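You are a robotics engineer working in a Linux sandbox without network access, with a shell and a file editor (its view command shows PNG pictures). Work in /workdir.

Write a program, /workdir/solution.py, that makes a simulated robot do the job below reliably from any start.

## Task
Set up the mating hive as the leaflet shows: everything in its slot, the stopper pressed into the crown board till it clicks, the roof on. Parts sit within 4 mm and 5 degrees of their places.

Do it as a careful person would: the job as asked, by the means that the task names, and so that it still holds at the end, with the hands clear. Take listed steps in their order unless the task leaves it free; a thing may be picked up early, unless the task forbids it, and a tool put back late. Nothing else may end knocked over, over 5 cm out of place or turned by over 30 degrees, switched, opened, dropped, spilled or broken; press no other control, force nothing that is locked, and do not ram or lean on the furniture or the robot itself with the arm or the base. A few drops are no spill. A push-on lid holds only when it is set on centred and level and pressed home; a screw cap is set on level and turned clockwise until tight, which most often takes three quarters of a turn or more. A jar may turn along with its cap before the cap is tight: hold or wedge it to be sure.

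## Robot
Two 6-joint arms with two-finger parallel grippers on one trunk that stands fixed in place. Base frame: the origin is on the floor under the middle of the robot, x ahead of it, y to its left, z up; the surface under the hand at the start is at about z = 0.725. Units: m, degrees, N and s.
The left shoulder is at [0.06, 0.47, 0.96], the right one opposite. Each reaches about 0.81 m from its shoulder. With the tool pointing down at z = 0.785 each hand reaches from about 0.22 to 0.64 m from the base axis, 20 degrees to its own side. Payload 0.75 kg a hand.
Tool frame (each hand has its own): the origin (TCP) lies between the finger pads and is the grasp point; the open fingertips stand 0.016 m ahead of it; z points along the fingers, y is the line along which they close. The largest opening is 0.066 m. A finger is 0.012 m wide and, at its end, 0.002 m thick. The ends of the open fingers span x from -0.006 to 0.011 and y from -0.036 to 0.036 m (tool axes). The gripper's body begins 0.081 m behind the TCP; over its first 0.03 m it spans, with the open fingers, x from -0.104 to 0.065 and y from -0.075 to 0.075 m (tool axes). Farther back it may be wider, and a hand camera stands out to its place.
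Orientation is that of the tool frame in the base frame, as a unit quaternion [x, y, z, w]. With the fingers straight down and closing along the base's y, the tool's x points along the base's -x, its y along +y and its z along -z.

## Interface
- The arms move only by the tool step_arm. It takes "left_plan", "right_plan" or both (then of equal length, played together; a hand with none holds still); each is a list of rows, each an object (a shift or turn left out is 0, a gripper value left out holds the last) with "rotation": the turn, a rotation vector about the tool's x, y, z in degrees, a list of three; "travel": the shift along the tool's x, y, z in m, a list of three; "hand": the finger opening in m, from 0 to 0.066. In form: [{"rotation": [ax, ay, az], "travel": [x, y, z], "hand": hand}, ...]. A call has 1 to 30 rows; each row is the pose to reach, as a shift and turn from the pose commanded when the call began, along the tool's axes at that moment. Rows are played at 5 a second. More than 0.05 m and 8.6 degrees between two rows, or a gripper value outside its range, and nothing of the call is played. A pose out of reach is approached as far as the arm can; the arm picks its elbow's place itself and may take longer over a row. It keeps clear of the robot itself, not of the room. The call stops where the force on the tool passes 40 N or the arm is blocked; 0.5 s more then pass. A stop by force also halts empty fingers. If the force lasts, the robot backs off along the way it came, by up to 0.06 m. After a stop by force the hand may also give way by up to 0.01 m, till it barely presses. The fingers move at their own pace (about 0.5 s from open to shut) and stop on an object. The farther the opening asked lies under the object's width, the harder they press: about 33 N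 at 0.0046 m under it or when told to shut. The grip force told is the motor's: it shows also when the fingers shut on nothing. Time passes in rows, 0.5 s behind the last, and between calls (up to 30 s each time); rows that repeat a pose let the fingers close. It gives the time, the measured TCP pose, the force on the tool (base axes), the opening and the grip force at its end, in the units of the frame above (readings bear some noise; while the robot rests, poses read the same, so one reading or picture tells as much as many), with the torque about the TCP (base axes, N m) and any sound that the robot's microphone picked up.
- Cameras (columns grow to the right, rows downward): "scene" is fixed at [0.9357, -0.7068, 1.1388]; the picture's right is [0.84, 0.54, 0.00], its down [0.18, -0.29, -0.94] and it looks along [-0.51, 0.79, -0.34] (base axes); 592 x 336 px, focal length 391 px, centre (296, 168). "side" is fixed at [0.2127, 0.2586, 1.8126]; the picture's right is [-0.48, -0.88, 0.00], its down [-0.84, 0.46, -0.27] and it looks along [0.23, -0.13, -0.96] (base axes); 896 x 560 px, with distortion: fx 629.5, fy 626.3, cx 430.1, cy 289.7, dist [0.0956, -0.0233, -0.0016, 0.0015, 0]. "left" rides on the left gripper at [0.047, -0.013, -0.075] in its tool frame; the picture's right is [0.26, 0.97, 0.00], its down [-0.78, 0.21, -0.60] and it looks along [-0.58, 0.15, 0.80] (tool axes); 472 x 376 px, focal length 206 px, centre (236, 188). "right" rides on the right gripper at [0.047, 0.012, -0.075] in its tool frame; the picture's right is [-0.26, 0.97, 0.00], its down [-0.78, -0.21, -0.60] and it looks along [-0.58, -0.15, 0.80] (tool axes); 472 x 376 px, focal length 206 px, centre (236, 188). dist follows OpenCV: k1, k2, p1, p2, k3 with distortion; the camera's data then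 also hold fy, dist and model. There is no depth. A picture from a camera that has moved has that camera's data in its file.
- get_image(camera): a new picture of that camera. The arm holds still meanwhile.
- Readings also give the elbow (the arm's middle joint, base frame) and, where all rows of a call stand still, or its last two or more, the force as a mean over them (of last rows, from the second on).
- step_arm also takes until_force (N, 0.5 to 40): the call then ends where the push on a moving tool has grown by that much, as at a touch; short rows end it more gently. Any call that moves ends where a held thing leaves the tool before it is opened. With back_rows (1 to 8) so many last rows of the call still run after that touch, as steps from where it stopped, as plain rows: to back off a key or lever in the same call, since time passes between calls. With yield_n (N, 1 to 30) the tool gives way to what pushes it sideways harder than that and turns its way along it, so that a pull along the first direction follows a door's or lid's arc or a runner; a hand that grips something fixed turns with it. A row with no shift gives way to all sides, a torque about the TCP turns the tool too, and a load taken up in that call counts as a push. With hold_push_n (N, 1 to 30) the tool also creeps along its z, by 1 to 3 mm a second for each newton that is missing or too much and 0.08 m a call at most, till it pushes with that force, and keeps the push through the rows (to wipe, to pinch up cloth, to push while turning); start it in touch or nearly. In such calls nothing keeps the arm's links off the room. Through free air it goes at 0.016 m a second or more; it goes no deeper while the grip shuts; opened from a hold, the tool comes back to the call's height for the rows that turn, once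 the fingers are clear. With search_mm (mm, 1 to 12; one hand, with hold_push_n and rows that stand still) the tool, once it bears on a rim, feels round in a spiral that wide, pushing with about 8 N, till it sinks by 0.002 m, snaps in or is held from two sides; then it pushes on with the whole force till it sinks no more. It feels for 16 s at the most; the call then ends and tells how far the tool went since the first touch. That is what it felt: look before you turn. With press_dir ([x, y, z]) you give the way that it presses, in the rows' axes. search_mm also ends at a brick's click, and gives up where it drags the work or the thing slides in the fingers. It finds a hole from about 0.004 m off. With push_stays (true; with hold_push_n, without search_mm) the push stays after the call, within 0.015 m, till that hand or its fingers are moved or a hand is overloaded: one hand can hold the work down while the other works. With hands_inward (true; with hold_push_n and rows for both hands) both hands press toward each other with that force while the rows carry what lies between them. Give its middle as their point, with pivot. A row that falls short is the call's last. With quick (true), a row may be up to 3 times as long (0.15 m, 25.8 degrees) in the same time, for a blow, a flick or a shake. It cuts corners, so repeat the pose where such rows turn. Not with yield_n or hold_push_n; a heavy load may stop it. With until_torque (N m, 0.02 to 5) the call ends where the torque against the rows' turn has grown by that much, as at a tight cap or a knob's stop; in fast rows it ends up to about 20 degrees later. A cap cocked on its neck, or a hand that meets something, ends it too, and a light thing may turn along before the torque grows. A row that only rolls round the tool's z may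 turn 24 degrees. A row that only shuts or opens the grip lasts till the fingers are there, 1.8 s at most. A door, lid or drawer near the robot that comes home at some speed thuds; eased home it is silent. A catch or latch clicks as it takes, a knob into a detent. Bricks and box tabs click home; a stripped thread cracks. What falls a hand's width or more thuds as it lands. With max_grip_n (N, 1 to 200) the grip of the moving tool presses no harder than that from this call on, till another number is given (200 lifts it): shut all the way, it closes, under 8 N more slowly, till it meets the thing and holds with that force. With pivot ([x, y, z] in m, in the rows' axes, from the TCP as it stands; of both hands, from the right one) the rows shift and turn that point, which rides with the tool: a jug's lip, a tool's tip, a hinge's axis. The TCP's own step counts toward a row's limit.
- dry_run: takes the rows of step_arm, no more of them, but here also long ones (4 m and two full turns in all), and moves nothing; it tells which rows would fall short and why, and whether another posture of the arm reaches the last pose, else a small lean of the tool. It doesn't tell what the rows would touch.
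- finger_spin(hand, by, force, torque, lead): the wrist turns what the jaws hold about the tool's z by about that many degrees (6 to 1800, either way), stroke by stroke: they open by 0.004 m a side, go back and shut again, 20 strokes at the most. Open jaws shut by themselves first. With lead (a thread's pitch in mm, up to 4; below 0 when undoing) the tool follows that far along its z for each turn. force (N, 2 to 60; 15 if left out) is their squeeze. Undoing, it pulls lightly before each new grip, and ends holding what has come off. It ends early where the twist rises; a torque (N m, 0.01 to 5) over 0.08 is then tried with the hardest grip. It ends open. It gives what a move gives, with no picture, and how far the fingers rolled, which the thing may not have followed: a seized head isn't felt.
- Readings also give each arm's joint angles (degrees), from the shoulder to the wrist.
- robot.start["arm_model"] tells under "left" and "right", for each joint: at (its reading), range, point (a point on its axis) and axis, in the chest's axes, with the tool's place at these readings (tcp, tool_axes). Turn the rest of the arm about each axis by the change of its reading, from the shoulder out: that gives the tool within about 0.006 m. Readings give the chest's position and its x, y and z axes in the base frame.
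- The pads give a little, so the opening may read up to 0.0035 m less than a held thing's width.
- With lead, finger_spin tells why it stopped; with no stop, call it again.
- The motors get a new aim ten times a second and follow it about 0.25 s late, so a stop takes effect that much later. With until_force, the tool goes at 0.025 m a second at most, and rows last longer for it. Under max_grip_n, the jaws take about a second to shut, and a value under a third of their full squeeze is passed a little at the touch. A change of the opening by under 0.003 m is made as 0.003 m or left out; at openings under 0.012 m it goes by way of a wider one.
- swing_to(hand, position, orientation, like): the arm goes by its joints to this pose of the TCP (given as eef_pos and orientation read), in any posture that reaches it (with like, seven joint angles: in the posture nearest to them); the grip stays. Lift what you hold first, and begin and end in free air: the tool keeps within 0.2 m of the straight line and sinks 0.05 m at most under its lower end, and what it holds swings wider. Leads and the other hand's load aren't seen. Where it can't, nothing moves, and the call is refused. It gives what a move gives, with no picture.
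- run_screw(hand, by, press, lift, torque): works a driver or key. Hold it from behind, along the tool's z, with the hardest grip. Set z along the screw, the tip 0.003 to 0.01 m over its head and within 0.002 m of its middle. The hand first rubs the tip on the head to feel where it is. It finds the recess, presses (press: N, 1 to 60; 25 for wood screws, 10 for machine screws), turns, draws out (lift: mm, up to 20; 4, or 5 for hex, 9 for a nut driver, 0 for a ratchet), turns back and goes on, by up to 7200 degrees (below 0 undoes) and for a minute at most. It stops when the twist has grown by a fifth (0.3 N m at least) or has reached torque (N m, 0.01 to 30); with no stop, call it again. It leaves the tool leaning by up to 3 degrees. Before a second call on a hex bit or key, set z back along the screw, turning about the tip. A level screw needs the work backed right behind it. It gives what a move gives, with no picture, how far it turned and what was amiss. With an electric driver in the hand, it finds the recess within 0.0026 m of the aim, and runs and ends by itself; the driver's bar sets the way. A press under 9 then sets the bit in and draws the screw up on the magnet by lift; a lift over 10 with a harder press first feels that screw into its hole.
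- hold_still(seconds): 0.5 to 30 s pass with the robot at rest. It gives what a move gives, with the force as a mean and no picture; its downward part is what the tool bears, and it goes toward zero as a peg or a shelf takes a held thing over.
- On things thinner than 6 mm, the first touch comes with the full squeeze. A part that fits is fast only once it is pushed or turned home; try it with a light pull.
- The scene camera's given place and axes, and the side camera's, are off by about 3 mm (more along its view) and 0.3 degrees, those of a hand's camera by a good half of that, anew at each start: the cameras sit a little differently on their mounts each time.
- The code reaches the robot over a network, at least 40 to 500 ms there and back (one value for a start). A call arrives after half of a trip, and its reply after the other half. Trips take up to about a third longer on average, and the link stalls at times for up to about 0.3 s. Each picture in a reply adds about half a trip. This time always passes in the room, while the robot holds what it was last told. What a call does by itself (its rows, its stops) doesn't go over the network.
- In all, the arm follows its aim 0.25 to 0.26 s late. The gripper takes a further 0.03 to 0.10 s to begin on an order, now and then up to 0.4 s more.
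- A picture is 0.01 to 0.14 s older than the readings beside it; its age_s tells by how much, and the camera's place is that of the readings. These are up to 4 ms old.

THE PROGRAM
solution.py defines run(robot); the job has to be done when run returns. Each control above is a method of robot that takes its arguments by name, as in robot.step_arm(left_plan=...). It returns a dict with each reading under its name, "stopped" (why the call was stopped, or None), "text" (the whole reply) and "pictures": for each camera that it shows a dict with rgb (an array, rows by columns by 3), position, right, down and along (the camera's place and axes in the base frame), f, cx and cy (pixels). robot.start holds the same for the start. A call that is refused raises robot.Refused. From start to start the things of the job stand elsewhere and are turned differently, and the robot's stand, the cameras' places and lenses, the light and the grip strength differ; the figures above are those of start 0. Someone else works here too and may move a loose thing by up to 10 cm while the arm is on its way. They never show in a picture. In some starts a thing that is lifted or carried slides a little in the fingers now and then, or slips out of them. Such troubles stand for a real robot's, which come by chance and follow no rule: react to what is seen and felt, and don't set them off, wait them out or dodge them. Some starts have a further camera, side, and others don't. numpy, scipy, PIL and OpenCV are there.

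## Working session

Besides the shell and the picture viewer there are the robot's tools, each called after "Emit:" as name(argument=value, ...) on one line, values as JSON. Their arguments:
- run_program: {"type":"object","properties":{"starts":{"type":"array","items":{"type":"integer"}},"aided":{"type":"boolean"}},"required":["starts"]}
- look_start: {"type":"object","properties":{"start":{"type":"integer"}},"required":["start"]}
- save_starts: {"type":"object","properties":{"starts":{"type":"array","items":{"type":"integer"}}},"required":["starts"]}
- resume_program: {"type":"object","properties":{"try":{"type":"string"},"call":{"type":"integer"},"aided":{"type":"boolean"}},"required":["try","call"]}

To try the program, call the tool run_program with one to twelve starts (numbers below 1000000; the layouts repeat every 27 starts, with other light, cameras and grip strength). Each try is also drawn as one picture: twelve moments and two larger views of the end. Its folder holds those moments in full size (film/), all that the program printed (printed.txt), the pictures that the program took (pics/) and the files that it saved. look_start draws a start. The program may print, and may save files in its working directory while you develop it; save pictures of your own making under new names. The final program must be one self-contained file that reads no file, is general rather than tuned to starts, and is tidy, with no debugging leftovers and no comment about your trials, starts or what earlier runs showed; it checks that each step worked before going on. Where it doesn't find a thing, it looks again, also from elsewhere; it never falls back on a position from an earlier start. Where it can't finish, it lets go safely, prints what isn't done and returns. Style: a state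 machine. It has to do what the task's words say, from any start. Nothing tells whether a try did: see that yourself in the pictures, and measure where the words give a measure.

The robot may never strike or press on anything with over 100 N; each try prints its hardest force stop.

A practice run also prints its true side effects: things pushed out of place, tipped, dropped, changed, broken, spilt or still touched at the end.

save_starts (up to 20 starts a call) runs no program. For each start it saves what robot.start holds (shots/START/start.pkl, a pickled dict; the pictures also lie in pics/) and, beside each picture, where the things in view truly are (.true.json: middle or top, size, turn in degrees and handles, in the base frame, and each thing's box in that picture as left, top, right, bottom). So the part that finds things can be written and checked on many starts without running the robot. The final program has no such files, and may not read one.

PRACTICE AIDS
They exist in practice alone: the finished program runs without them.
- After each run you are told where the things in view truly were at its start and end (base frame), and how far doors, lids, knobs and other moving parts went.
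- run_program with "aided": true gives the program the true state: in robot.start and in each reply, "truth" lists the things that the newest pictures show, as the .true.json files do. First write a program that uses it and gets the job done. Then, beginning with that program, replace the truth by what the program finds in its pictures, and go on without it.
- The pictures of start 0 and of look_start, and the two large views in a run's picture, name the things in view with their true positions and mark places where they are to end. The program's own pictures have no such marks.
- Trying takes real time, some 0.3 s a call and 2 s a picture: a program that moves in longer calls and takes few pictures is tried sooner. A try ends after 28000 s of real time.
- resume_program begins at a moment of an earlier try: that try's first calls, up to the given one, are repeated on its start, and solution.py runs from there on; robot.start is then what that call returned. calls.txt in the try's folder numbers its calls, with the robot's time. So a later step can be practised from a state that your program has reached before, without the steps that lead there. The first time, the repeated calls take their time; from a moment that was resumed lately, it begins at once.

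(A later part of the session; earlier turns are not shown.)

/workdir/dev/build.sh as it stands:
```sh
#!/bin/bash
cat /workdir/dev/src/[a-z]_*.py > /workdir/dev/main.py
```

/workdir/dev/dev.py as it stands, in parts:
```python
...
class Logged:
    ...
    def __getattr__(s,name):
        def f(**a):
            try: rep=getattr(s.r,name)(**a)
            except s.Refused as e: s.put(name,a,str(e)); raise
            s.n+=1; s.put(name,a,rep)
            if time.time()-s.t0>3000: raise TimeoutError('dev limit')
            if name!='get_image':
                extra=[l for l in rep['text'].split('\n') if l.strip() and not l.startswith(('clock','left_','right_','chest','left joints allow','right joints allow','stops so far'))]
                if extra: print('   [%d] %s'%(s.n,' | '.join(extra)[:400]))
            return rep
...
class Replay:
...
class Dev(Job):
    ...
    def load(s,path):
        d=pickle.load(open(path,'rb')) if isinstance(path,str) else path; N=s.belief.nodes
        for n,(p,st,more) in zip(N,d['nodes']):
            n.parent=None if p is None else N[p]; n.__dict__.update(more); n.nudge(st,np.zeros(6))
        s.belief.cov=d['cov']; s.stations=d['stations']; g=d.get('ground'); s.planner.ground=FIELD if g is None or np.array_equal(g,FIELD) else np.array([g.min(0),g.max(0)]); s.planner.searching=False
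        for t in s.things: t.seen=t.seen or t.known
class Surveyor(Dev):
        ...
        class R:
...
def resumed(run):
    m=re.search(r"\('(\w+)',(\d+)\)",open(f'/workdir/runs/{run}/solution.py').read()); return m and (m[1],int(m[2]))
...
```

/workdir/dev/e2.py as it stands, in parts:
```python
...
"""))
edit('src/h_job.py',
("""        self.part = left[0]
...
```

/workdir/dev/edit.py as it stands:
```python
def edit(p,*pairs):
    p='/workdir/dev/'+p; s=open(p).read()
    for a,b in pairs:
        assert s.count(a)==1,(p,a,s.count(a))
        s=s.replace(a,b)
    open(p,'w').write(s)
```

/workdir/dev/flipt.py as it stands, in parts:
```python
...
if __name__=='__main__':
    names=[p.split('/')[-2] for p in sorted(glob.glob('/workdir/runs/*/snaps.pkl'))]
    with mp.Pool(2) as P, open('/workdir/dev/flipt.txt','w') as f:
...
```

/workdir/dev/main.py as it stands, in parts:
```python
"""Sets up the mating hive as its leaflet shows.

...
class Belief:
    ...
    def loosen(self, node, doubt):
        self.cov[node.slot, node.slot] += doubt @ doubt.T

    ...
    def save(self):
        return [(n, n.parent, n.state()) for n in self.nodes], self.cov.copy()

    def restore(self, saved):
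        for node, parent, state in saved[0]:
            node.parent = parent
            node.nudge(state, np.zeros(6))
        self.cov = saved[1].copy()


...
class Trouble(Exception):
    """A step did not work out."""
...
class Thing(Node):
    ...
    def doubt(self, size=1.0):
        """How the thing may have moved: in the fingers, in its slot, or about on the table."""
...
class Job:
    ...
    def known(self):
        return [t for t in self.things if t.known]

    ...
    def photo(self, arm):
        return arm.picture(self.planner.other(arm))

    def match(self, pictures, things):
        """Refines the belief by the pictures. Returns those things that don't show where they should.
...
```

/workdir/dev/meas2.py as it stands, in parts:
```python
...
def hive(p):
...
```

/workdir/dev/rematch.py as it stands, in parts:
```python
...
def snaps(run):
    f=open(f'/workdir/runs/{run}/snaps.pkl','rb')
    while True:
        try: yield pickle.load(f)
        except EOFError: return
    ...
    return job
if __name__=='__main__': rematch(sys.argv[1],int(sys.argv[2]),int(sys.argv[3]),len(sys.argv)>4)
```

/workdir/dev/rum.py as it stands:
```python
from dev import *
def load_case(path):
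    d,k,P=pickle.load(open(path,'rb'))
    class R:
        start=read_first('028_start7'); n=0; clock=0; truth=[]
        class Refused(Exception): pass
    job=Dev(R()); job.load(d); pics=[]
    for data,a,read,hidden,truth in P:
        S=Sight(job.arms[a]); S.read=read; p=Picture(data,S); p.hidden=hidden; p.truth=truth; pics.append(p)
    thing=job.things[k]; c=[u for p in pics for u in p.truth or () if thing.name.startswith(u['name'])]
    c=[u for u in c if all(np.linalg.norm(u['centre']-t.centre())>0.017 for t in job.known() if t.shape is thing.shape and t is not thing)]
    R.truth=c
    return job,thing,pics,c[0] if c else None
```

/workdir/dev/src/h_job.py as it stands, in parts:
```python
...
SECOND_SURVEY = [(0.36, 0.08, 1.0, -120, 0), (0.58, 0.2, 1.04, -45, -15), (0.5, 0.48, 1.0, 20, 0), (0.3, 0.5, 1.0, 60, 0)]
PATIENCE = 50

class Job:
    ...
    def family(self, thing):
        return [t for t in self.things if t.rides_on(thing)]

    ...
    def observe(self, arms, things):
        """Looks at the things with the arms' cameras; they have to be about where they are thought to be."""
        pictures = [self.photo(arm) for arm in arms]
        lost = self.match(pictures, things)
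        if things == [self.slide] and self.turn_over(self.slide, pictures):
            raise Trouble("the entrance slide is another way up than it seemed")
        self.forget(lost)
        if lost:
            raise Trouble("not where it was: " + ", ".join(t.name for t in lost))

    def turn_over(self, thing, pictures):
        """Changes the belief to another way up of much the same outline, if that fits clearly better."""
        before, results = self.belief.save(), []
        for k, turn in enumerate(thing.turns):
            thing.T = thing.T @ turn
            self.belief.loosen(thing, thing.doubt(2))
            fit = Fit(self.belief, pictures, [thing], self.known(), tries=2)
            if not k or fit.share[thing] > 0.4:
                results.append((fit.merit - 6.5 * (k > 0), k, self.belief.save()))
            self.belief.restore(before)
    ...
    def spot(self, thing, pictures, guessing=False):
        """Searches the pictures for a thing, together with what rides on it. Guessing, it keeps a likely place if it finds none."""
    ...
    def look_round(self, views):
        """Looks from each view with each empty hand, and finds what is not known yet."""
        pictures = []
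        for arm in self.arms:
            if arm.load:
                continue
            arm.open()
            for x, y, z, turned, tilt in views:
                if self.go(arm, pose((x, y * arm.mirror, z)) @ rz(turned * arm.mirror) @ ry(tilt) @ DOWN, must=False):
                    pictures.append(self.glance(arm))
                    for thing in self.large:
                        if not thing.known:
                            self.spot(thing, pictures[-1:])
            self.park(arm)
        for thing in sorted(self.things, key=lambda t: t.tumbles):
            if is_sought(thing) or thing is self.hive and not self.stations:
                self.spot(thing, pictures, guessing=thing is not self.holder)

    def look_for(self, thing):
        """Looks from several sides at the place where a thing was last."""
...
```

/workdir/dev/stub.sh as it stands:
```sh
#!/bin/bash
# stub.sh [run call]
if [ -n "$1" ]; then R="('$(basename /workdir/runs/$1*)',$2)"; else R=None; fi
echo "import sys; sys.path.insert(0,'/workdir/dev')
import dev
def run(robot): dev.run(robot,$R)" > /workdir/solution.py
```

```bash
cd /workdir/dev; cat > fliph.py <<'EOF'
from rematch import *
import multiprocessing as mp
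def one(name):
    try: return one_(name)
    except Exception as e: return ['%s ERR %r'%(name,e)]
def one_(name):
    r=Replay(name); R=resumed(name); calls=[x for x in r.L[1:] if not isinstance(x[2],str)]; base=R[1] if R else 0
    if R: return []
    os.makedirs('/tmp/rp',exist_ok=True); os.chdir('/tmp/rp'); job=Dev(r); job.snap=lambda *a:None; out=[]
    s=job.hive; si=job.things.index(s); first=0
    for S in snaps(name):
        if si not in S['things']: continue
        job.load(S); pics=[]
        if job.slide.placed or len(out)>17: break
        if s.parent or S['n']<25: continue
        for n in S['pics']:
            _,a,rep=calls[n-1-base]; r.n=n; r.truth=rep.get('truth') or r.truth; arm=job.arms[a['camera']=='right']
            arm.call=lambda *x,**k:rep; pics.append(job.photo(arm))
        if Job.match(job,pics,[job.things[k] for k in S['things']]): continue
        before=job.belief.save(); res=[]; t0=time.process_time()
        for T in s.turns:
            s.T=s.T@T; job.belief.loosen(s,s.doubt(0.5))
            f=Fit(job.belief,pics,[s],job.known(),tries=1); res.append((f.merit,f.share[s],f.due[s])); job.belief.restore(before)
        out.append('%s%.0f'%('*'*(len(pics)-1),res[1][0]-res[0][0]))
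    return [name+' '+' '.join(out)]
if __name__=='__main__':
    names=[p.split('/')[-2] for p in sorted(glob.glob('/workdir/runs/*/snaps.pkl')) if p.split('/')[-2][:3] in ('062','057','054','053')]
    with mp.Pool(2) as P:
        for o in P.imap(one,names): print(*o,flush=True)
EOF
time python fliph.py 2>&1 | cut -c1-140
```

```text
  26     0s match r hive 0.74/413 holder 0.49/230 board 0.73/71 feeder 0.77/47 fr1 0.53/89 fr2 0.59/126 fr3 0.62/125 fr4 0.51/22  1.0s hive[
053_start1004 -12 -15 -11 -3 -23 -4 0 -22 -13 -20 *-26 *-24 *-25 *-24 *-21 *-25
053_start1005 0 -6 -12 -8 -13 *-23 *-20 *-19 *-20 *-16 *-21
053_start1013 -3 -3 -14 -7 -21 *-21 *-22 *-19 *-21 *-15 *-24
  29     0s match l hive 0.72/104 holder 0.65/148 feeder 0.76/84 holder 0.75/91 stoppe 0.78/30 fr1 0.30/102 fr3 0.55/6 fr4 0.64/38  0.7s hiv
053_start1014 0 0 -17 -15 -22 *-29 *-21 *-21 *-25 *-18 *-26
053_start1015 -3 -0 -23 -14 -17 *-22 *-11 *-10 *-10 *-5 *-13
053_start1016 0 0 *-41 *-39 *-36 *-37 *-39 *-38
053_start1017 -7 -5 -16 -15 -20 -1 *-41 *-35 *-33 *-35 *-31 *-39
053_start1018 0 0 -11 -6 -18 *-27 *-20 *-18 *-20 *-13 *-30
  28     0s match r hive 0.63/368 roof 0.66/19 leafle 0.76/14 holder 0.58/62 feeder 0.71/111 holder 0.78/9  0.6s hive[4. 1. 0.] y+1 t0/0 roo
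053_start1019 0 0 -24 -17 -23 *-22 *-18 *-20 *-22 *-12 *-22
053_start1020 -3 -10 -10 -5 -14 -14 *-24 *-21 *-24 *-23 *-19 *-26
053_start1021 0 -4 -8 -5 -28 *-28 *-23 *-23 *-22 *-18 *-32
053_start1022 0 0 -11 -4 -18 *-25 *-18 *-16 *-18 *-16 *-12 *-26
054_start1023 0 0 -19 -8 -16 *-18 *-15 *-16 *-15 *-9 *-22
054_start1024 0 0 0 0 *-31 *-29 *-25 *-28 *-25 *-30
054_start1025 0 -1 -6 -4 -16 *-25 *-27 *-25 *-22 *-26 *-20 *-24
054_start1026 0 0 -12 -8 -12 *-32 *-25 *-29 *-27 *-28 *-31
054_start1027 -5 -6 -1 -0 -5 -1 -1 -15 -15 -13 *-34 *-30 *-28 *-29 *-26 *-32
054_start1028 -5 -0 *-20 *-15 *-17 *-14 *-12 *-19
  79     0s match r hive 0.61/140 leafle 0.30/37 holder 0.63/88 feeder 0.62/176 holder 0.63/108 stoppe 0.63/27 fr2 0.77/20 fr3 0.59/49 fr4 0
054_start1029 -0 -0 -17 -14 -25 *-31 *-26 *-27 *-27 *-25 *-25 *-18 *-28
  73     0s match l leafle 0.49/142 holder 0.67/108 board 0.16/2 feeder 0.71/41 stoppe 0.60/52 fr1 0.70/90 fr2 0.73/68 fr3 0.59/53 fr4 0.62/
 100     0s match l hive 0.62/100 roof 0.47/112 leafle 0.81/65 holder 0.67/22 board 0.75/157 feeder 0.50/18 holder 0.67/11 fr1 0.62/57 fr2 0
054_start1030 2 0 11 -21 -18 -20 -0 0 -1 -2 0 -1 -5 -7 -7 -4 -4 -5
  26     0s match r holder 0.46/209 holder 0.59/112 exclud 0.58/88 fr1 0.50/132 fr2 0.60/128 fr3 0.60/123 fr4 0.53/75  0.8s roof[13. 12. -0.
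054_start1031 -5 -2 -2 -3 -11 -7 -20 -5 0 0 -24 -16 -24 -8 -2 *-26 *-23 *-24
  28     0s match r holder 0.43/138 feeder 0.33/13 holder 0.51/106 exclud 0.66/100 fr1 0.51/129 fr2 0.54/151 fr3 0.48/155 fr4 0.72/162  0.8s
  30     0s match r leafle 0.12/7 holder 0.36/113 exclud 0.61/55 fr4 0.73/127  0.4s hive[15. 34.  0.] y+2 t0/0 roof[13. 12. -0.] y+2 t0/0
  34     0s match r holder 0.49/115 board 0.20/1 exclud 0.49/32 fr1 0.52/71 fr2 0.48/113 fr4 0.51/81  0.5s hive[15. 33.  0.] y+2 t0/0 roof[1
  36     0s match r hive 0.28/59 leafle 0.25/96 stoppe 0.39/56  0.4s hive[13. 36.  0.] y+1 t0/0 roof[13. 12. -0.] y+2 t0/0
054_start1032 0 -1 0 0 0 19 7 23
054_start1033 0 0 *-28 *-32 *-29 *-31 *-27 *-34
  43     0s match l hive 0.53/21 leafle 0.37/222 holder 0.56/105 fr1 0.72/113 fr2 0.72/64 fr3 0.56/43 fr4 0.43/19  0.8s hive[ 6. -1. -0.] y+
054_start1034 0 0 0 0 0 0 0 -5 0 0 0 -12 -0 0 0 -14 -8 -14
057_start1025 0 0 -11 -10 -16 0 0 -0 0 -3 0 0 0 0 -0 -1 -5 -0
  28     0s match r leafle 0.74/11 holder 0.55/245 feeder 0.68/120 holder 0.59/128 stoppe 0.70/42 fr1 0.52/58 fr2 0.71/124 fr3 0.56/91 fr4 0
  84     0s match l hive 0.65/315 holder 0.65/45 feeder 0.76/136 holder 0.78/80 stoppe 0.23/11 fr2 0.51/6 fr3 0.64/80 fr4 0.62/98  0.8s hive
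  88     0s match r hive 0.52/5 leafle 0.81/71 feeder 0.51/52 holder 0.72/68 slide 0.53/60 stoppe 0.77/34  0.4s hive[-1.  3.  0.] y+2 t0/0 r
 100     0s match r hive 0.50/157 holder 0.66/96 feeder 0.70/197 holder 0.75/105 stoppe 0.75/33 fr3 0.56/5 fr4 0.57/37  0.7s hive[-2.  5.  0
057_start1030 -3 -1 -0 0 0 -20 -15 -17 -2 -2 -4 -4 -4 -1 -4 -3 -2 -1
057_start1032 -0 -2 -11 -7 -20 *-25 *-22 *-23 *-16 *-16 *-27
057_start1035 -11 -12 -20 -12 -13 -15 -14 *-22 *-20 *-20 *-18 *-17 *-25
  31     0s match l hive 0.53/30 leafle 0.52/141 holder 0.75/89 board 0.61/20 stoppe 0.81/28 fr1 0.81/136 fr2 0.85/104 fr3 0.86/95 fr4 0.81/
057_start1036 -7 -2 -17 -16 -17 -23 -16 -26 -0 *-34 *-29 *-25 *-26 *-23 *-32
057_start1037 -3 -8 -20 -17 -23 *-30 *-28 *-27 *-27 *-21 *-29
057_start1038 0 0 -17 -8 -18 *-34 *-36 *-32 *-28 *-27 *-33
057_start1039 -5 -0 -23 -15 -19 *-30 *-24 *-23 *-28 *-25 *-29
057_start1040 -5 0 -4 -16 -14 -16 *-35 *-31 *-28 *-34 *-29 *-33
057_start1041 0 0 -20 -14 -22 *-33 *-33 *-36 *-35 *-33 *-34
  53     0s match r hive 0.45/73 leafle 0.67/31 holder 0.63/72 stoppe 0.74/52 fr4 0.43/205  0.5s hive[ 1. -4. -0.] y-0 t0/0 roof[-1. -4. -0.
057_start1042 -4 -0 -21 -5 -15 -2 0 -2 0 -2 -11 -7 -3 -6 -7 -2 -2 0
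057_start1043 0 0 0 -6 0 0 -8 -7 -5 -9 0 0 -9 -2 0 0 -16 -3
 123     0s match lr hive 0.53/773  0.8s hive[ 6. 22.  0.] y+1 t0/0
 143     0s match l hive 0.47/352 roof 0.37/58 leafle 0.68/50 holder 0.74/35 feeder 0.51/30 holder 0.71/17 fr1 0.75/82 fr2 0.64/42 fr3 0.64/
062_start3001 3 -0 8 7 4 -0 8 *38 *33 *31 *35 *31 14 13 15 23 -0 0
062_start3002 -10 -11 -13 -10 -5 -11 -2 -5 *-33 *-31 *-31 *-31 *-24 *-36
062_start3003 0 0 -13 -6 -12 *-29 *-28 *-30 *-25 *-19 *-30
062_start3004 0 -2 -1 0 0 *-37 *-26 *-30 *-29 *-31 *-35 *-30 *-37
062_start3005 0 0 0 0 -0 0 0 -8 -0 0 0 -11 -0 0 0 -8 -4 -12
062_start3006 -8 -14 -20 -17 -24 -12 *-21 *-20 *-19 *-21 *-16 *-25
062_start3007 0 -0 -7 -4 -17 -10 -7 -17 -8 -4 -4 -3 -3 -2 -10 -4 -27 -3
062_start3008 -4 -10 -4 -17 -13 -14 -0 -5 -19 -7 -0 -14 -10 -3 -4 *-28 *-28 *-25
062_start3009 0 -3 -10 -5 -21 *-33 *-26 *-25 *-27 *-22 *-34
062_start3010 0 -0 -22 -17 -18 *-29 *-26 *-25 *-30 *-24 *-27
062_start3011 0 -4 -8 0 -0 -0 -20 -16 -21 *-25 *-22 *-24 *-26 *-20 *-27
062_start3012 0 0 -15 -6 -7 *-33 *-27 *-23 *-23 *-27 *-24
real	5m26.912s
user	10m23.391s
sys	0m7.831s
```

```bash
cd /workdir/dev; cat > fliph2.py <<'EOF'
from rum import *
import multiprocessing as mp
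def one(path):
    job,thing,pics,u=load_case(path); s=job.hive
    if not s.known or len(pics)<8: return ''
    tr=[u for p in pics for u in p.truth or () if u['name']=='mating hive']
    if not tr: return ''
    wrong=abs((math.degrees(math.atan2(s.T[1,0],s.T[0,0]))-tr[0]['yaw']+180)%360-180)>90
    before=job.belief.save(); res=[]; t0=time.process_time()
    for T in s.turns:
        s.T=s.T@T; job.belief.loosen(s,s.doubt(2))
        f=Fit(job.belief,pics,[s],job.known(),tries=2); res.append(f.merit); job.belief.restore(before)
    return '%s:%s%.0f'%(path[14:].split('/')[0].replace('_start','_'),'WRONG' if wrong else '',res[1]-res[0])
if __name__=='__main__':
    with mp.Pool(2) as P: print(*P.map(one,sorted(glob.glob('/workdir/runs/*/cases/002[0-6]_slide.pkl'))))
EOF
time python fliph2.py; grep -E "spot mating|Trouble|Slid" /workdir/runs/054_start1030/log.txt | head -8 | cut -c1-140;  grep -E "spot mating|Trouble|Slid" /workdir/runs/054_start1032/log.txt | head -8 | cut -c1-140
```

```text
043_1:-44 043_12:-51 043_3:-65 043_9:-36 044_13:-39 044_14:-43 044_15:-62 044_16:-37 044_17:-75 044_18:-63 046_14:-44 046_15:-65 046_19:-62 046_20:-45 046_21:-57 046_22:-54 050_108:-50 050_113:-37 050_121:-36 050_122:-49 050_23:-56 050_24:-79 050_25:-71 050_26:-63 051_25:-73 051_47:-45 051_48:-64 051_49:-52 051_50:-50 051_51:-79 051_52:-73 051_79:-72 052_1001:-46 052_1002:-64 052_1003:-33 052_1004:-38 052_1005:-64 052_1006:-76 052_1007:-70 052_1008:-38 052_1009:-44 052_1010:-51 052_1011:-51 052_1012:-33 053_1004:-38 053_1005:-66 053_1013:-44 053_1014:-63 053_1015:-46 053_1016:-83 053_1017:-64 053_1018:-71 053_1019:-44 053_1020:-63 053_1021:-62 053_1022:-39 054_1023:-74 054_1024:-75 054_1025:-52 054_1026:-54 054_1027:-46 054_1028:-49 054_1029:-62 054_1030:WRONG44 054_1031:-39 054_1032:WRONG33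 054_1033:-70 054_1034:-61 057_1025:-54 057_1030:-34 057_1032:-57 057_1035:-42 057_1036:-53 057_1037:-43 057_1038:-41 057_1039:-39 057_1040:-46 057_1041:-64 057_1042:-46 057_1043:-76 060_1001:-48 060_1004:-35 060_1008:-35 060_1012:-37 060_1040:-44 060_1043:-76 061_1001:-46 061_1004:-33 061_1040:-43 061_1043:-72 062_3001:WRONG43 062_3002:-38 062_3003:-61 062_3004:-78 062_3005:-60 062_3006:-42 062_3007:-49 062_3008:-44 062_3009:-48 062_3010:-42 062_3011:-44 062_3012:-57
   5    11s spot mating hive 1 True 0.62/435 [0.38 0.04 0.78] 0.8s hive[-11.  -3.   0.] y+0 t0/0
  24    66s spot mating hive 10 True 0.60/800 [0.41 0.06 0.78] 5.2s hive[18.  9. -0.] y+1 t0/0
Sliding the hive within reach
Trouble: not where it was: mating hive
  40   150s spot mating hive 2 False  [0.41 0.06 0.78] 2.9s 
  42   157s spot mating hive 3 True 0.64/1548 [0.46 0.06 0.78] 4.4s hive[-1.  5.  0.] y+0 t0/0
Sliding the hive within reach
Sliding the hive within reach
  24    84s spot mating hive 10 True 0.42/955 [0.37 0.09 0.78] 3.9s hive[13. 32.  0.] y+2 t0/0
Sliding the hive within reach
Trouble: the fingers met something on their way to the entrance slide
Trouble: the fingers met something on their way to the entrance slide
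Trouble: the fingers met something on their way to the entrance slide
Trouble: the fingers met something on their way to the entrance slide
Trouble: the fingers met something on their way to the entrance slide
Trouble: the fingers met something on their way to the entrance slide
real	1m54.070s
user	3m37.992s
sys	0m1.344s
```

```bash
cd /workdir/dev; python - <<'EOF'
from edit import edit
edit('src/h_job.py',
('''            raise Trouble("not where it was: " + ", ".join(t.name for t in lost))

    def turn_over(self, thing, pictures):
        """Changes the belief to another way up of much the same outline, if that fits clearly better."""
''','''            raise Trouble("not where it was: " + ", ".join(t.name for t in lost))
        if self.hive in things and self.turn_hive(pictures):
            raise Trouble("the hive stands the other way round than it seemed")

    def turn_hive(self, pictures):
        """As turn_over, for the hive while it is empty: then little but its porch tells which way round it stands."""
        return self.hive.known and not self.hive.parent and len(self.family(self.hive)) == 1 and self.turn_over(self.hive, pictures)

    def turn_over(self, thing, pictures):
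        """Changes the belief to another turn of much the same outline, if that fits clearly better."""
'''),
('''                self.spot(thing, pictures, guessing=thing is not self.holder)
''','''                self.spot(thing, pictures, guessing=thing is not self.holder)
        self.turn_hive(pictures)
'''))
EOF
./build.sh; cd /workdir/runs; for r in 062_start3004 062_start3007 062_start3011; do echo == $r;  grep -E "Trouble|seems|Not done|The hive is|Taking|Laying|Pushing|Sliding|Passing|wait" $r/log.txt | cut -c1-170 | uniq -c | head -34; done
```

```text
== 062_start3004
      1 Taking the entrance slide
      1 Passing it to the other hand
      1 Taking the queen excluder
      1 Taking the fondant feeder
      1 Taking the comb frame 1
      1 Trouble: the right arm cannot reach there
      2 Passing it to the other hand
      1 Taking the comb frame 2
      1 Taking the comb frame 3
      1 Taking the comb frame 4
      1 Taking the crown board
      1 Trouble: the left arm was stopped (stopped in row 6 (left hand): the held thing left the tool; the commanded pose is now the measured one)
      1 Taking the crown board
      1 Trouble: the left arm was stopped (stopped in row 8 (left hand): the held thing left the tool; the commanded pose is now the measured one)
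      1 Taking the crown board
      1 Trouble: the left arm was stopped (stopped in row 7 (left hand): the held thing left the tool; the commanded pose is now the measured one)
      1 Taking the crown board
      1 Taking the stopper
      1 Taking the hive roof
      1 The hive is set up
== 062_start3007
      1 Sliding the hive within reach
      1 Taking the entrance slide
      1 Trouble: no free way for the right arm
      1 Sliding the hive within reach
      3 Pushing the entrance slide to where it is easier to take
      1 Sliding the hive within reach
      1 Taking the entrance slide
      1 Laying it where it is easier to take
      1 Trouble: not where it was: entrance slide
      1 Pushing the entrance slide to where it is easier to take
      1 Taking the entrance slide
      1 Laying it where it is easier to take
      1 Trouble: not where it was: entrance slide
      1 Pushing the entrance slide to where it is easier to take
      1 Taking the entrance slide
      1 Passing it to the other hand
      1 Taking the queen excluder
      1 Taking the fondant feeder
      1 Taking the comb frame 1
      1 Taking the comb frame 2
      1 Taking the comb frame 3
      1 Taking the comb frame 4
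      1 Taking the crown board
      1 Taking the stopper
      1 Taking the hive roof
      1 The hive is set up
== 062_start3011
      1 Sliding the hive within reach
      1 Taking the entrance slide
      1 Passing it to the other hand
      1 Taking the queen excluder
      1 Taking the fondant feeder
      1 Taking the comb frame 1
      1 Taking the comb frame 2
      1 Taking the comb frame 3
      1 Taking the comb frame 4
      1 Taking the crown board
      1 Trouble: the left arm was stopped (stopped in row 6 (left hand): the held thing left the tool; the commanded pose is now the measured one)
      1 Taking the crown board
      1 Taking the stopper
      1 Taking the hive roof
      1 The hive is set up
```

```bash
cd /workdir/runs; r=062_start3004; awk '/Taking the crown/{f=1} f' $r/log.txt | cut -c1-190 | head -48; awk '/Taking the comb frame 1/{f=1} f' $r/log.txt | cut -c1-190 | head -14
```

```text
Taking the crown board
 506   975s take left crown board tilt 0 q [-11.  38.  97.   0.  45.  75.] w 17.0
 509   986s match l roof 0.35/74 board 0.64/263  0.3s roof[-5. -2. -0.] y-3 t0/0 board[-3.  1.  0.] y+1 t0/0
 512   991s match l board 0.58/218  0.2s board[-2. -0.  0.] y+1 t0/0
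 514   996s    lower True [-0.3  0.7  1. ] miss 0.8 F [-2.7, 1.7, 2.0]
 515   997s    width 17.2
   [516] stopped in row 6 (left hand): the held thing left the tool; the commanded pose is now the measured one
Trouble: the left arm was stopped (stopped in row 6 (left hand): the held thing left the tool; the commanded pose is now the measured one)
 521  1006s match l hive 0.55/246 roof 0.42/130 leafle 0.54/64 holder 0.29/5 stoppe 0.68/35  0.7s hive[ 0. -3. -0.] y-0 t0/0 roof[-1. -3. -0.] y-0 t0/0
 524  1016s match l hive 0.67/113 roof 0.50/154 leafle 0.31/74  0.4s hive[-1. -2. -0.] y-0 t0/0 roof[-2. -2. -0.] y-0 t0/0
 524  1016s spot crown board 2 True 0.70/399 [0.5  0.34 0.74] 3.9s board[-3. -1.  0.] y+0 t0/0
Taking the crown board
 524  1016s take left crown board tilt 0 q [ -22.   43.   87.    0.   51. -116.] w 17.0
 527  1030s match l roof 0.53/192 board 0.68/275  0.4s roof[-3. -2. -0.] y-0 t0/0 board[-4. -1.  0.] y+0 t0/0
 530  1035s match l board 0.61/224  0.3s board[-4. -1.  0.] y+0 t0/0
 532  1039s    lower True [-0.1 -0.  -0.2] miss 0.2 F [-3.0, 1.7, 2.1]
 533  1041s    width 17.2
   [535] stopped in row 8 (left hand): the held thing left the tool; the commanded pose is now the measured one
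Trouble: the left arm was stopped (stopped in row 8 (left hand): the held thing left the tool; the commanded pose is now the measured one)
 539  1051s match l roof 0.63/272  0.4s hive[-2. -1. -0.] y-0 t0/0 roof[-3. -3. -0.] y+0 t0/0
 541  1054s match l roof 0.68/238 leafle 0.21/8  0.3s hive[-2. -1. -0.] y-0 t0/0 roof[-3. -1. -0.] y-0 t0/0
 541  1054s spot crown board 2 True 0.69/388 [0.5  0.33 0.74] 3.8s board[-3. -1.  0.] y-0 t0/0
Taking the crown board
 541  1054s take left crown board tilt 20 q [ -3.  38.  99. -29.  44. -74.] w 17.0
 543  1063s match l roof 0.44/141 board 0.72/192  0.2s roof[-3. -1. -0.] y-0 t0/0 board[-3. -0.  0.] y-0 t0/0
 546  1068s match l board 0.65/157  0.2s board[-3. -0.  0.] y-0 t0/0
 548  1072s    lower True [-0.8  0.2 -0.5] miss 0.9 F [-4.4, -0.1, 1.4]
 549  1074s    width 17.2
   [550] stopped in row 7 (left hand): the held thing left the tool; the commanded pose is now the measured one
Trouble: the left arm was stopped (stopped in row 7 (left hand): the held thing left the tool; the commanded pose is now the measured one)
 555  1084s match l roof 0.48/105 leafle 0.80/47  0.2s hive[-2. -1. -0.] y-0 t0/0 roof[-2. -1. -0.] y-0 t0/0
 557  1088s match l roof 0.57/220 leafle 0.66/53  0.3s hive[-2. -1. -0.] y-0 t0/0 roof[-2. -1. -0.] y-0 t0/0
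 557  1088s spot crown board 2 True 0.74/514 [0.5  0.33 0.74] 3.3s board[-2.  1.  0.] y+0 t0/0
Taking the crown board
 557  1088s take left crown board tilt 20 q [-15.  41.  93. -29.  43. -87.] w 17.0
 559  1095s match l roof 0.54/228 board 0.70/305  0.3s roof[-2. -3. -0.] y+0 t0/0 board[-2. -1.  0.] y+0 t0/0
 562  1100s match l board 0.64/249  0.2s board[-2. -0. -0.] y+0 t0/0
 567  1109s    lower True [-0.9  0.9 -1.3] miss 1.4 F [-4.7, 1.7, 1.0]
 568  1110s    width 17.2
 571  1114s match l board 0.49/156  0.2s board[-3. -1. -0.] y+1 t0/0
 577  1136s match lr board 0.53/285 hive 0.68/214 | off [-1.7  0.6 36.4] [-0.1  0.4  0.4]  0.9s board[-3. -2. -0.] y-0 t0/0 hive[-3. -1. -0.] y-0 t0/0
 581  1144s    lower True [ 0.6  0.  -1.7] miss 1.1 F [-3.4, 5.1, -0.8]
 583  1144s match lr board 0.50/237 hive 0.72/242 | off [0.2 0.2 8. ] [-0.4 -0.5  0.1]  1.0s board[-3. -2.  1.] y-0 t1/0 hive[-3. -1. -0.] y-0 t0/0
 585  1149s    lower True [0.1 0.2 1.3] miss 0.6 F [0.1, 0.6, 1.3]
 587  1149s match lr board 0.51/200 hive 0.69/293 | off [ 0.6 -0.4  1.2] [ 0.2 -0.5  0.2]  1.1s board[-2. -3.  1.] y-0 t1/0 hive[-2. -2. -0.] y-1 t0/0
 594  1160s match lr board 0.51/294 hive 0.61/491 | off [-0.2 -0.5 -0.3] [ 0.3 -0.1 -0. ]  1.4s board[-2. -2.  0.] y-0 t0/0 hive[-2. -2. -0.] y-0 t0/0
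Taking the stopper
 594  1160s take right stopper tilt 15 q [  27.   62.   48.   -7.   57. -153.] w 26.0
Taking the comb frame 1
 244   504s take right comb frame 1 tilt 11 q [  43.   32.   90.   -8.   49. -147.] w 18.0
 246   510s match r hive 0.70/366 holder 0.66/172 feeder 0.55/9 holder 0.67/76 exclud 0.37/43 fr1 0.80/212 fr2 0.63/89 fr3 0.69/163 fr4 0.73/173  1.2s hive[-1.  0. -0.] y+1 t0/0 holder[ 0. -
 249   516s match r fr1 0.63/124 holder 0.36/76  0.3s fr1[-1. -1.  0.] y+0 t1/0 holder[ 0. -1.  0.] y+0 t0/0
 252   522s    lower True [-0.3 -0.3 -1.2] miss 0.7 F [-3.6, -3.8, 0.5]
 253   523s    width 17.2
 256   529s match r fr1 0.50/91  0.1s fr1[-0. -1.  0.] y+1 t0/0
 262   548s match rl fr1 0.71/240 hive 0.66/1147 | off [-0.9 -7.5 99.8] [-4.3  0.8 -0.2]  1.2s fr1[-0.  1. -0.] y+1 t4/4 hive[-1.  1. -0.] y+1 t0/0
Trouble: the right arm cannot reach there
 265   553s match r fr1 0.61/91  0.2s fr1[-1.  1. -2.] y+1 t5/5
Passing it to the other hand
 266   562s take left comb frame 1 tilt 44 q [ -50.   23.   72.  -12.   43. -125.] w 18.0
 269   566s match lr fr1 0.48/159  0.5s fr1[-1.  1.  1.] y+0 t26/26
 273   572s match lr fr1 0.53/281  0.5s fr1[-1.  1.  3.] y-0 t26/26
```

```bash
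cd /workdir/runs; r=062_start3007; awk '/Taking the queen/{exit} 1' $r/log.txt | awk '$1+0>=24 || $1+0==0' | grep -vE "lower True|ALL" | grep -E "slide|Trouble|Slid|Lay|take" | sed 's/match.*s \(slide\[\|hive\[\)/ .. \1/' | cut -c1-130 | head -70
```

```text
  24    71s spot slide holder 10 True 0.76/247 [ 0.36 -0.25  0.74] 2.3s holder[ 4. -1.  0.] y-0 t0/0
  24    71s spot entrance slide 10 True 0.57/80 [ 0.59 -0.06  0.73] 10.6s slide[ 5. -4.  1.] y-0 t64/64
  28   104s spot entrance slide 2 True 0.51/102 [ 0.59 -0.06  0.73] 9.3s slide[ 6. -3.  1.] y+0 t64/64
Sliding the hive within reach
  28   104s take left mating hive tilt 0 q [-48.  51.  56.   0.  72.  46.] w 14.0
Taking the entrance slide
  53   177s take right entrance slide tilt 35 q [ 47.  70.  38. -34.  56.  79.] w 53.2
  56   215s match r leafle 0.57/197 holder 0.75/167 slide 0.56/72 fr1 0.77/169 fr2 0.77/46  0.6s holder[4. 2. 0.] y-1 t0/0
Trouble: no free way for the right arm
Sliding the hive within reach
  57   251s take left mating hive tilt 0 q [-42.  32.  93.   0.  55. -19.] w 14.0
Pushing the entrance slide to where it is easier to take
  83   318s match r leafle 0.54/210 slide 0.63/70  0.9s holder[6. 3. 0.] y-1 t0/0
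  86   324s  .. slide[9. 2. 2.] y-0 t64/64
 102   362s spot entrance slide 2 True 0.49/112 [ 0.57 -0.04  0.74] 8.5s slide[ 8. -5.  0.] y-1 t90/90
Pushing the entrance slide to where it is easier to take
 104   398s match l leafle 0.41/196 holder 0.51/27 slide 0.40/99 fr1 0.67/124 fr2 0.35/7 fr3 0.07/5  0.5s holder[3. 1. 0.] y+0 t0/
 107   403s  .. slide[ 6. -3. -1.] y-0 t90/90
 122   445s spot entrance slide 2 True 0.56/77 [ 0.53 -0.07  0.74] 8.8s slide[ 6. -3.  0.] y-0 t91/90
Pushing the entrance slide to where it is easier to take
 125   484s match r holder 0.61/202 slide 0.57/87 fr1 0.73/224 fr2 0.77/149 fr3 0.79/126  0.6s holder[ 4. -2.  0.] y-1 t0/0 slide[
 128   489s  .. slide[ 8. -1. -1.] y-2 t90/90
 138   511s spot entrance slide 2 True 0.58/109 [ 0.57 -0.06  0.74] 8.7s slide[ 9. -1. -0.] y-0 t90/90
Sliding the hive within reach
 138   511s take left mating hive tilt 0 q [-56.  49.  61.   0.  70.  40.] w 14.0
Taking the entrance slide
 162   585s take right entrance slide tilt 20 q [ 40.  66.  40.  -1.  54. -61.] w 60.0
 166   632s match r leafle 0.92/88 slide 0.61/78  0.3s holder[ 8. -3.  0.] y-0 t0/0
 168   634s  .. slide[ 9. -2. -1.] y-0 t90/90
 174   646s  .. slide[ 9. -3. -1.] y-0 t89/90
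Laying it where it is easier to take
 186   675s  .. slide[ 7.  3. -7.] y-10 t64/90
Trouble: not where it was: entrance slide
 190   684s spot entrance slide 2 True 0.61/117 [ 0.28 -0.31  0.74] 7.7s slide[ 5. -2. -0.] y-1 t90/90
Pushing the entrance slide to where it is easier to take
 192   719s match r feeder 0.56/15 holder 0.79/89 slide 0.64/97  0.2s feeder[8. 0. 0.] y-1 t0/0 holder[ 6. -1.  0.] y-1 t0/0
 195   723s  .. slide[ 5. -1.  1.] y-1 t90/90
 205   746s spot entrance slide 2 True 0.70/99 [ 0.28 -0.3   0.74] 8.6s slide[ 5. -0.  0.] y-1 t90/90
Taking the entrance slide
 205   746s take right entrance slide tilt 7 q [ 34.  18. 140.  15.  19. -61.] w 56.0
 207   778s match r feeder 0.74/113 holder 0.75/155 slide 0.60/97  0.4s feeder[ 8. -0.  0.] y-1 t0/0 holder[ 6. -2.  0.] y-1 t0/0
 209   781s  .. slide[ 5. -1.  1.] y-1 t90/90
 215   792s  .. slide[ 6. -1.  1.] y-1 t90/90
Laying it where it is easier to take
 224   814s  .. slide[ 5. -0. -7.] y-12 t64/90
Trouble: not where it was: entrance slide
 228   823s spot entrance slide 2 True 0.65/135 [ 0.29 -0.27  0.74] 7.3s slide[ 4. -1.  1.] y-0 t90/90
Pushing the entrance slide to where it is easier to take
 230   857s match r feeder 0.82/39 holder 0.79/166 slide 0.71/106  0.2s feeder[ 6. -1.  0.] y-1 t0/0 holder[ 5. -3.  0.] y-1 t0/0
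 233   861s  .. slide[ 4. -1.  1.] y-0 t90/90
 243   882s spot entrance slide 2 True 0.68/123 [ 0.28 -0.24  0.73] 6.3s slide[ 6. -2.  1.] y-1 t64/64
Taking the entrance slide
 243   882s take right entrance slide tilt 26 q [  31.   27.  127.   44.   38. -136.] w 50.0
 245   896s match r feeder 0.70/94 holder 0.78/144 slide 0.57/149  0.3s feeder[ 7. -1.  0.] y-1 t0/0 holder[ 6. -3.  0.] y-1 t0/0
 247   899s  .. slide[ 6. -2.  0.] y-0 t65/64
 257   916s  .. slide[ 6. -2.  0.] y-0 t65/64
 258   921s take left entrance slide tilt 64 q [-33.   4. 101. -69.  52.  90.] w 16.0
 261   926s  .. slide[11. -3. -0.] y-0 t19/19
 265   931s  .. slide[11. -4. -0.] y-0 t19/19
 274   947s  .. slide[10. -2. -1.] y+1 t20/19
 279   964s  .. slide[ 8. -1.  0.] y-0 t1/2 hive[ 8. -1.  0.] y-1 t0/0
 287   974s  .. slide[ 9. -2. -0.] y+0 t0/1 hive[ 8. -1.  0.] y-1 t0/0
 293   982s  .. slide[ 8. -2. -1.] y-0 t0/1 hive[ 8. -1.  0.] y-1 t0/0
 296   985s  .. slide[ 9. -1. -0.] y-0 t0/1 hive[ 7. -1.  0.] y-1 t0/0
 301   992s  .. slide[ 7. -1. -0.] y+0 t0/1 hive[ 7. -1.  0.] y-1 t0/0
 308  1002s  .. slide[ 7.  1. -0.] y-1 t2/2 hive[6. 0. 0.] y-1 t0/0
```

```bash
cd /workdir/dev; sed -i 's/^PATIENCE = 50/PATIENCE = 110/' src/h_job.py; ./build.sh; sed -i 's/>3000: raise/>4500: raise/' dev.py; ./stub.sh
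```

```text
(no output)
```

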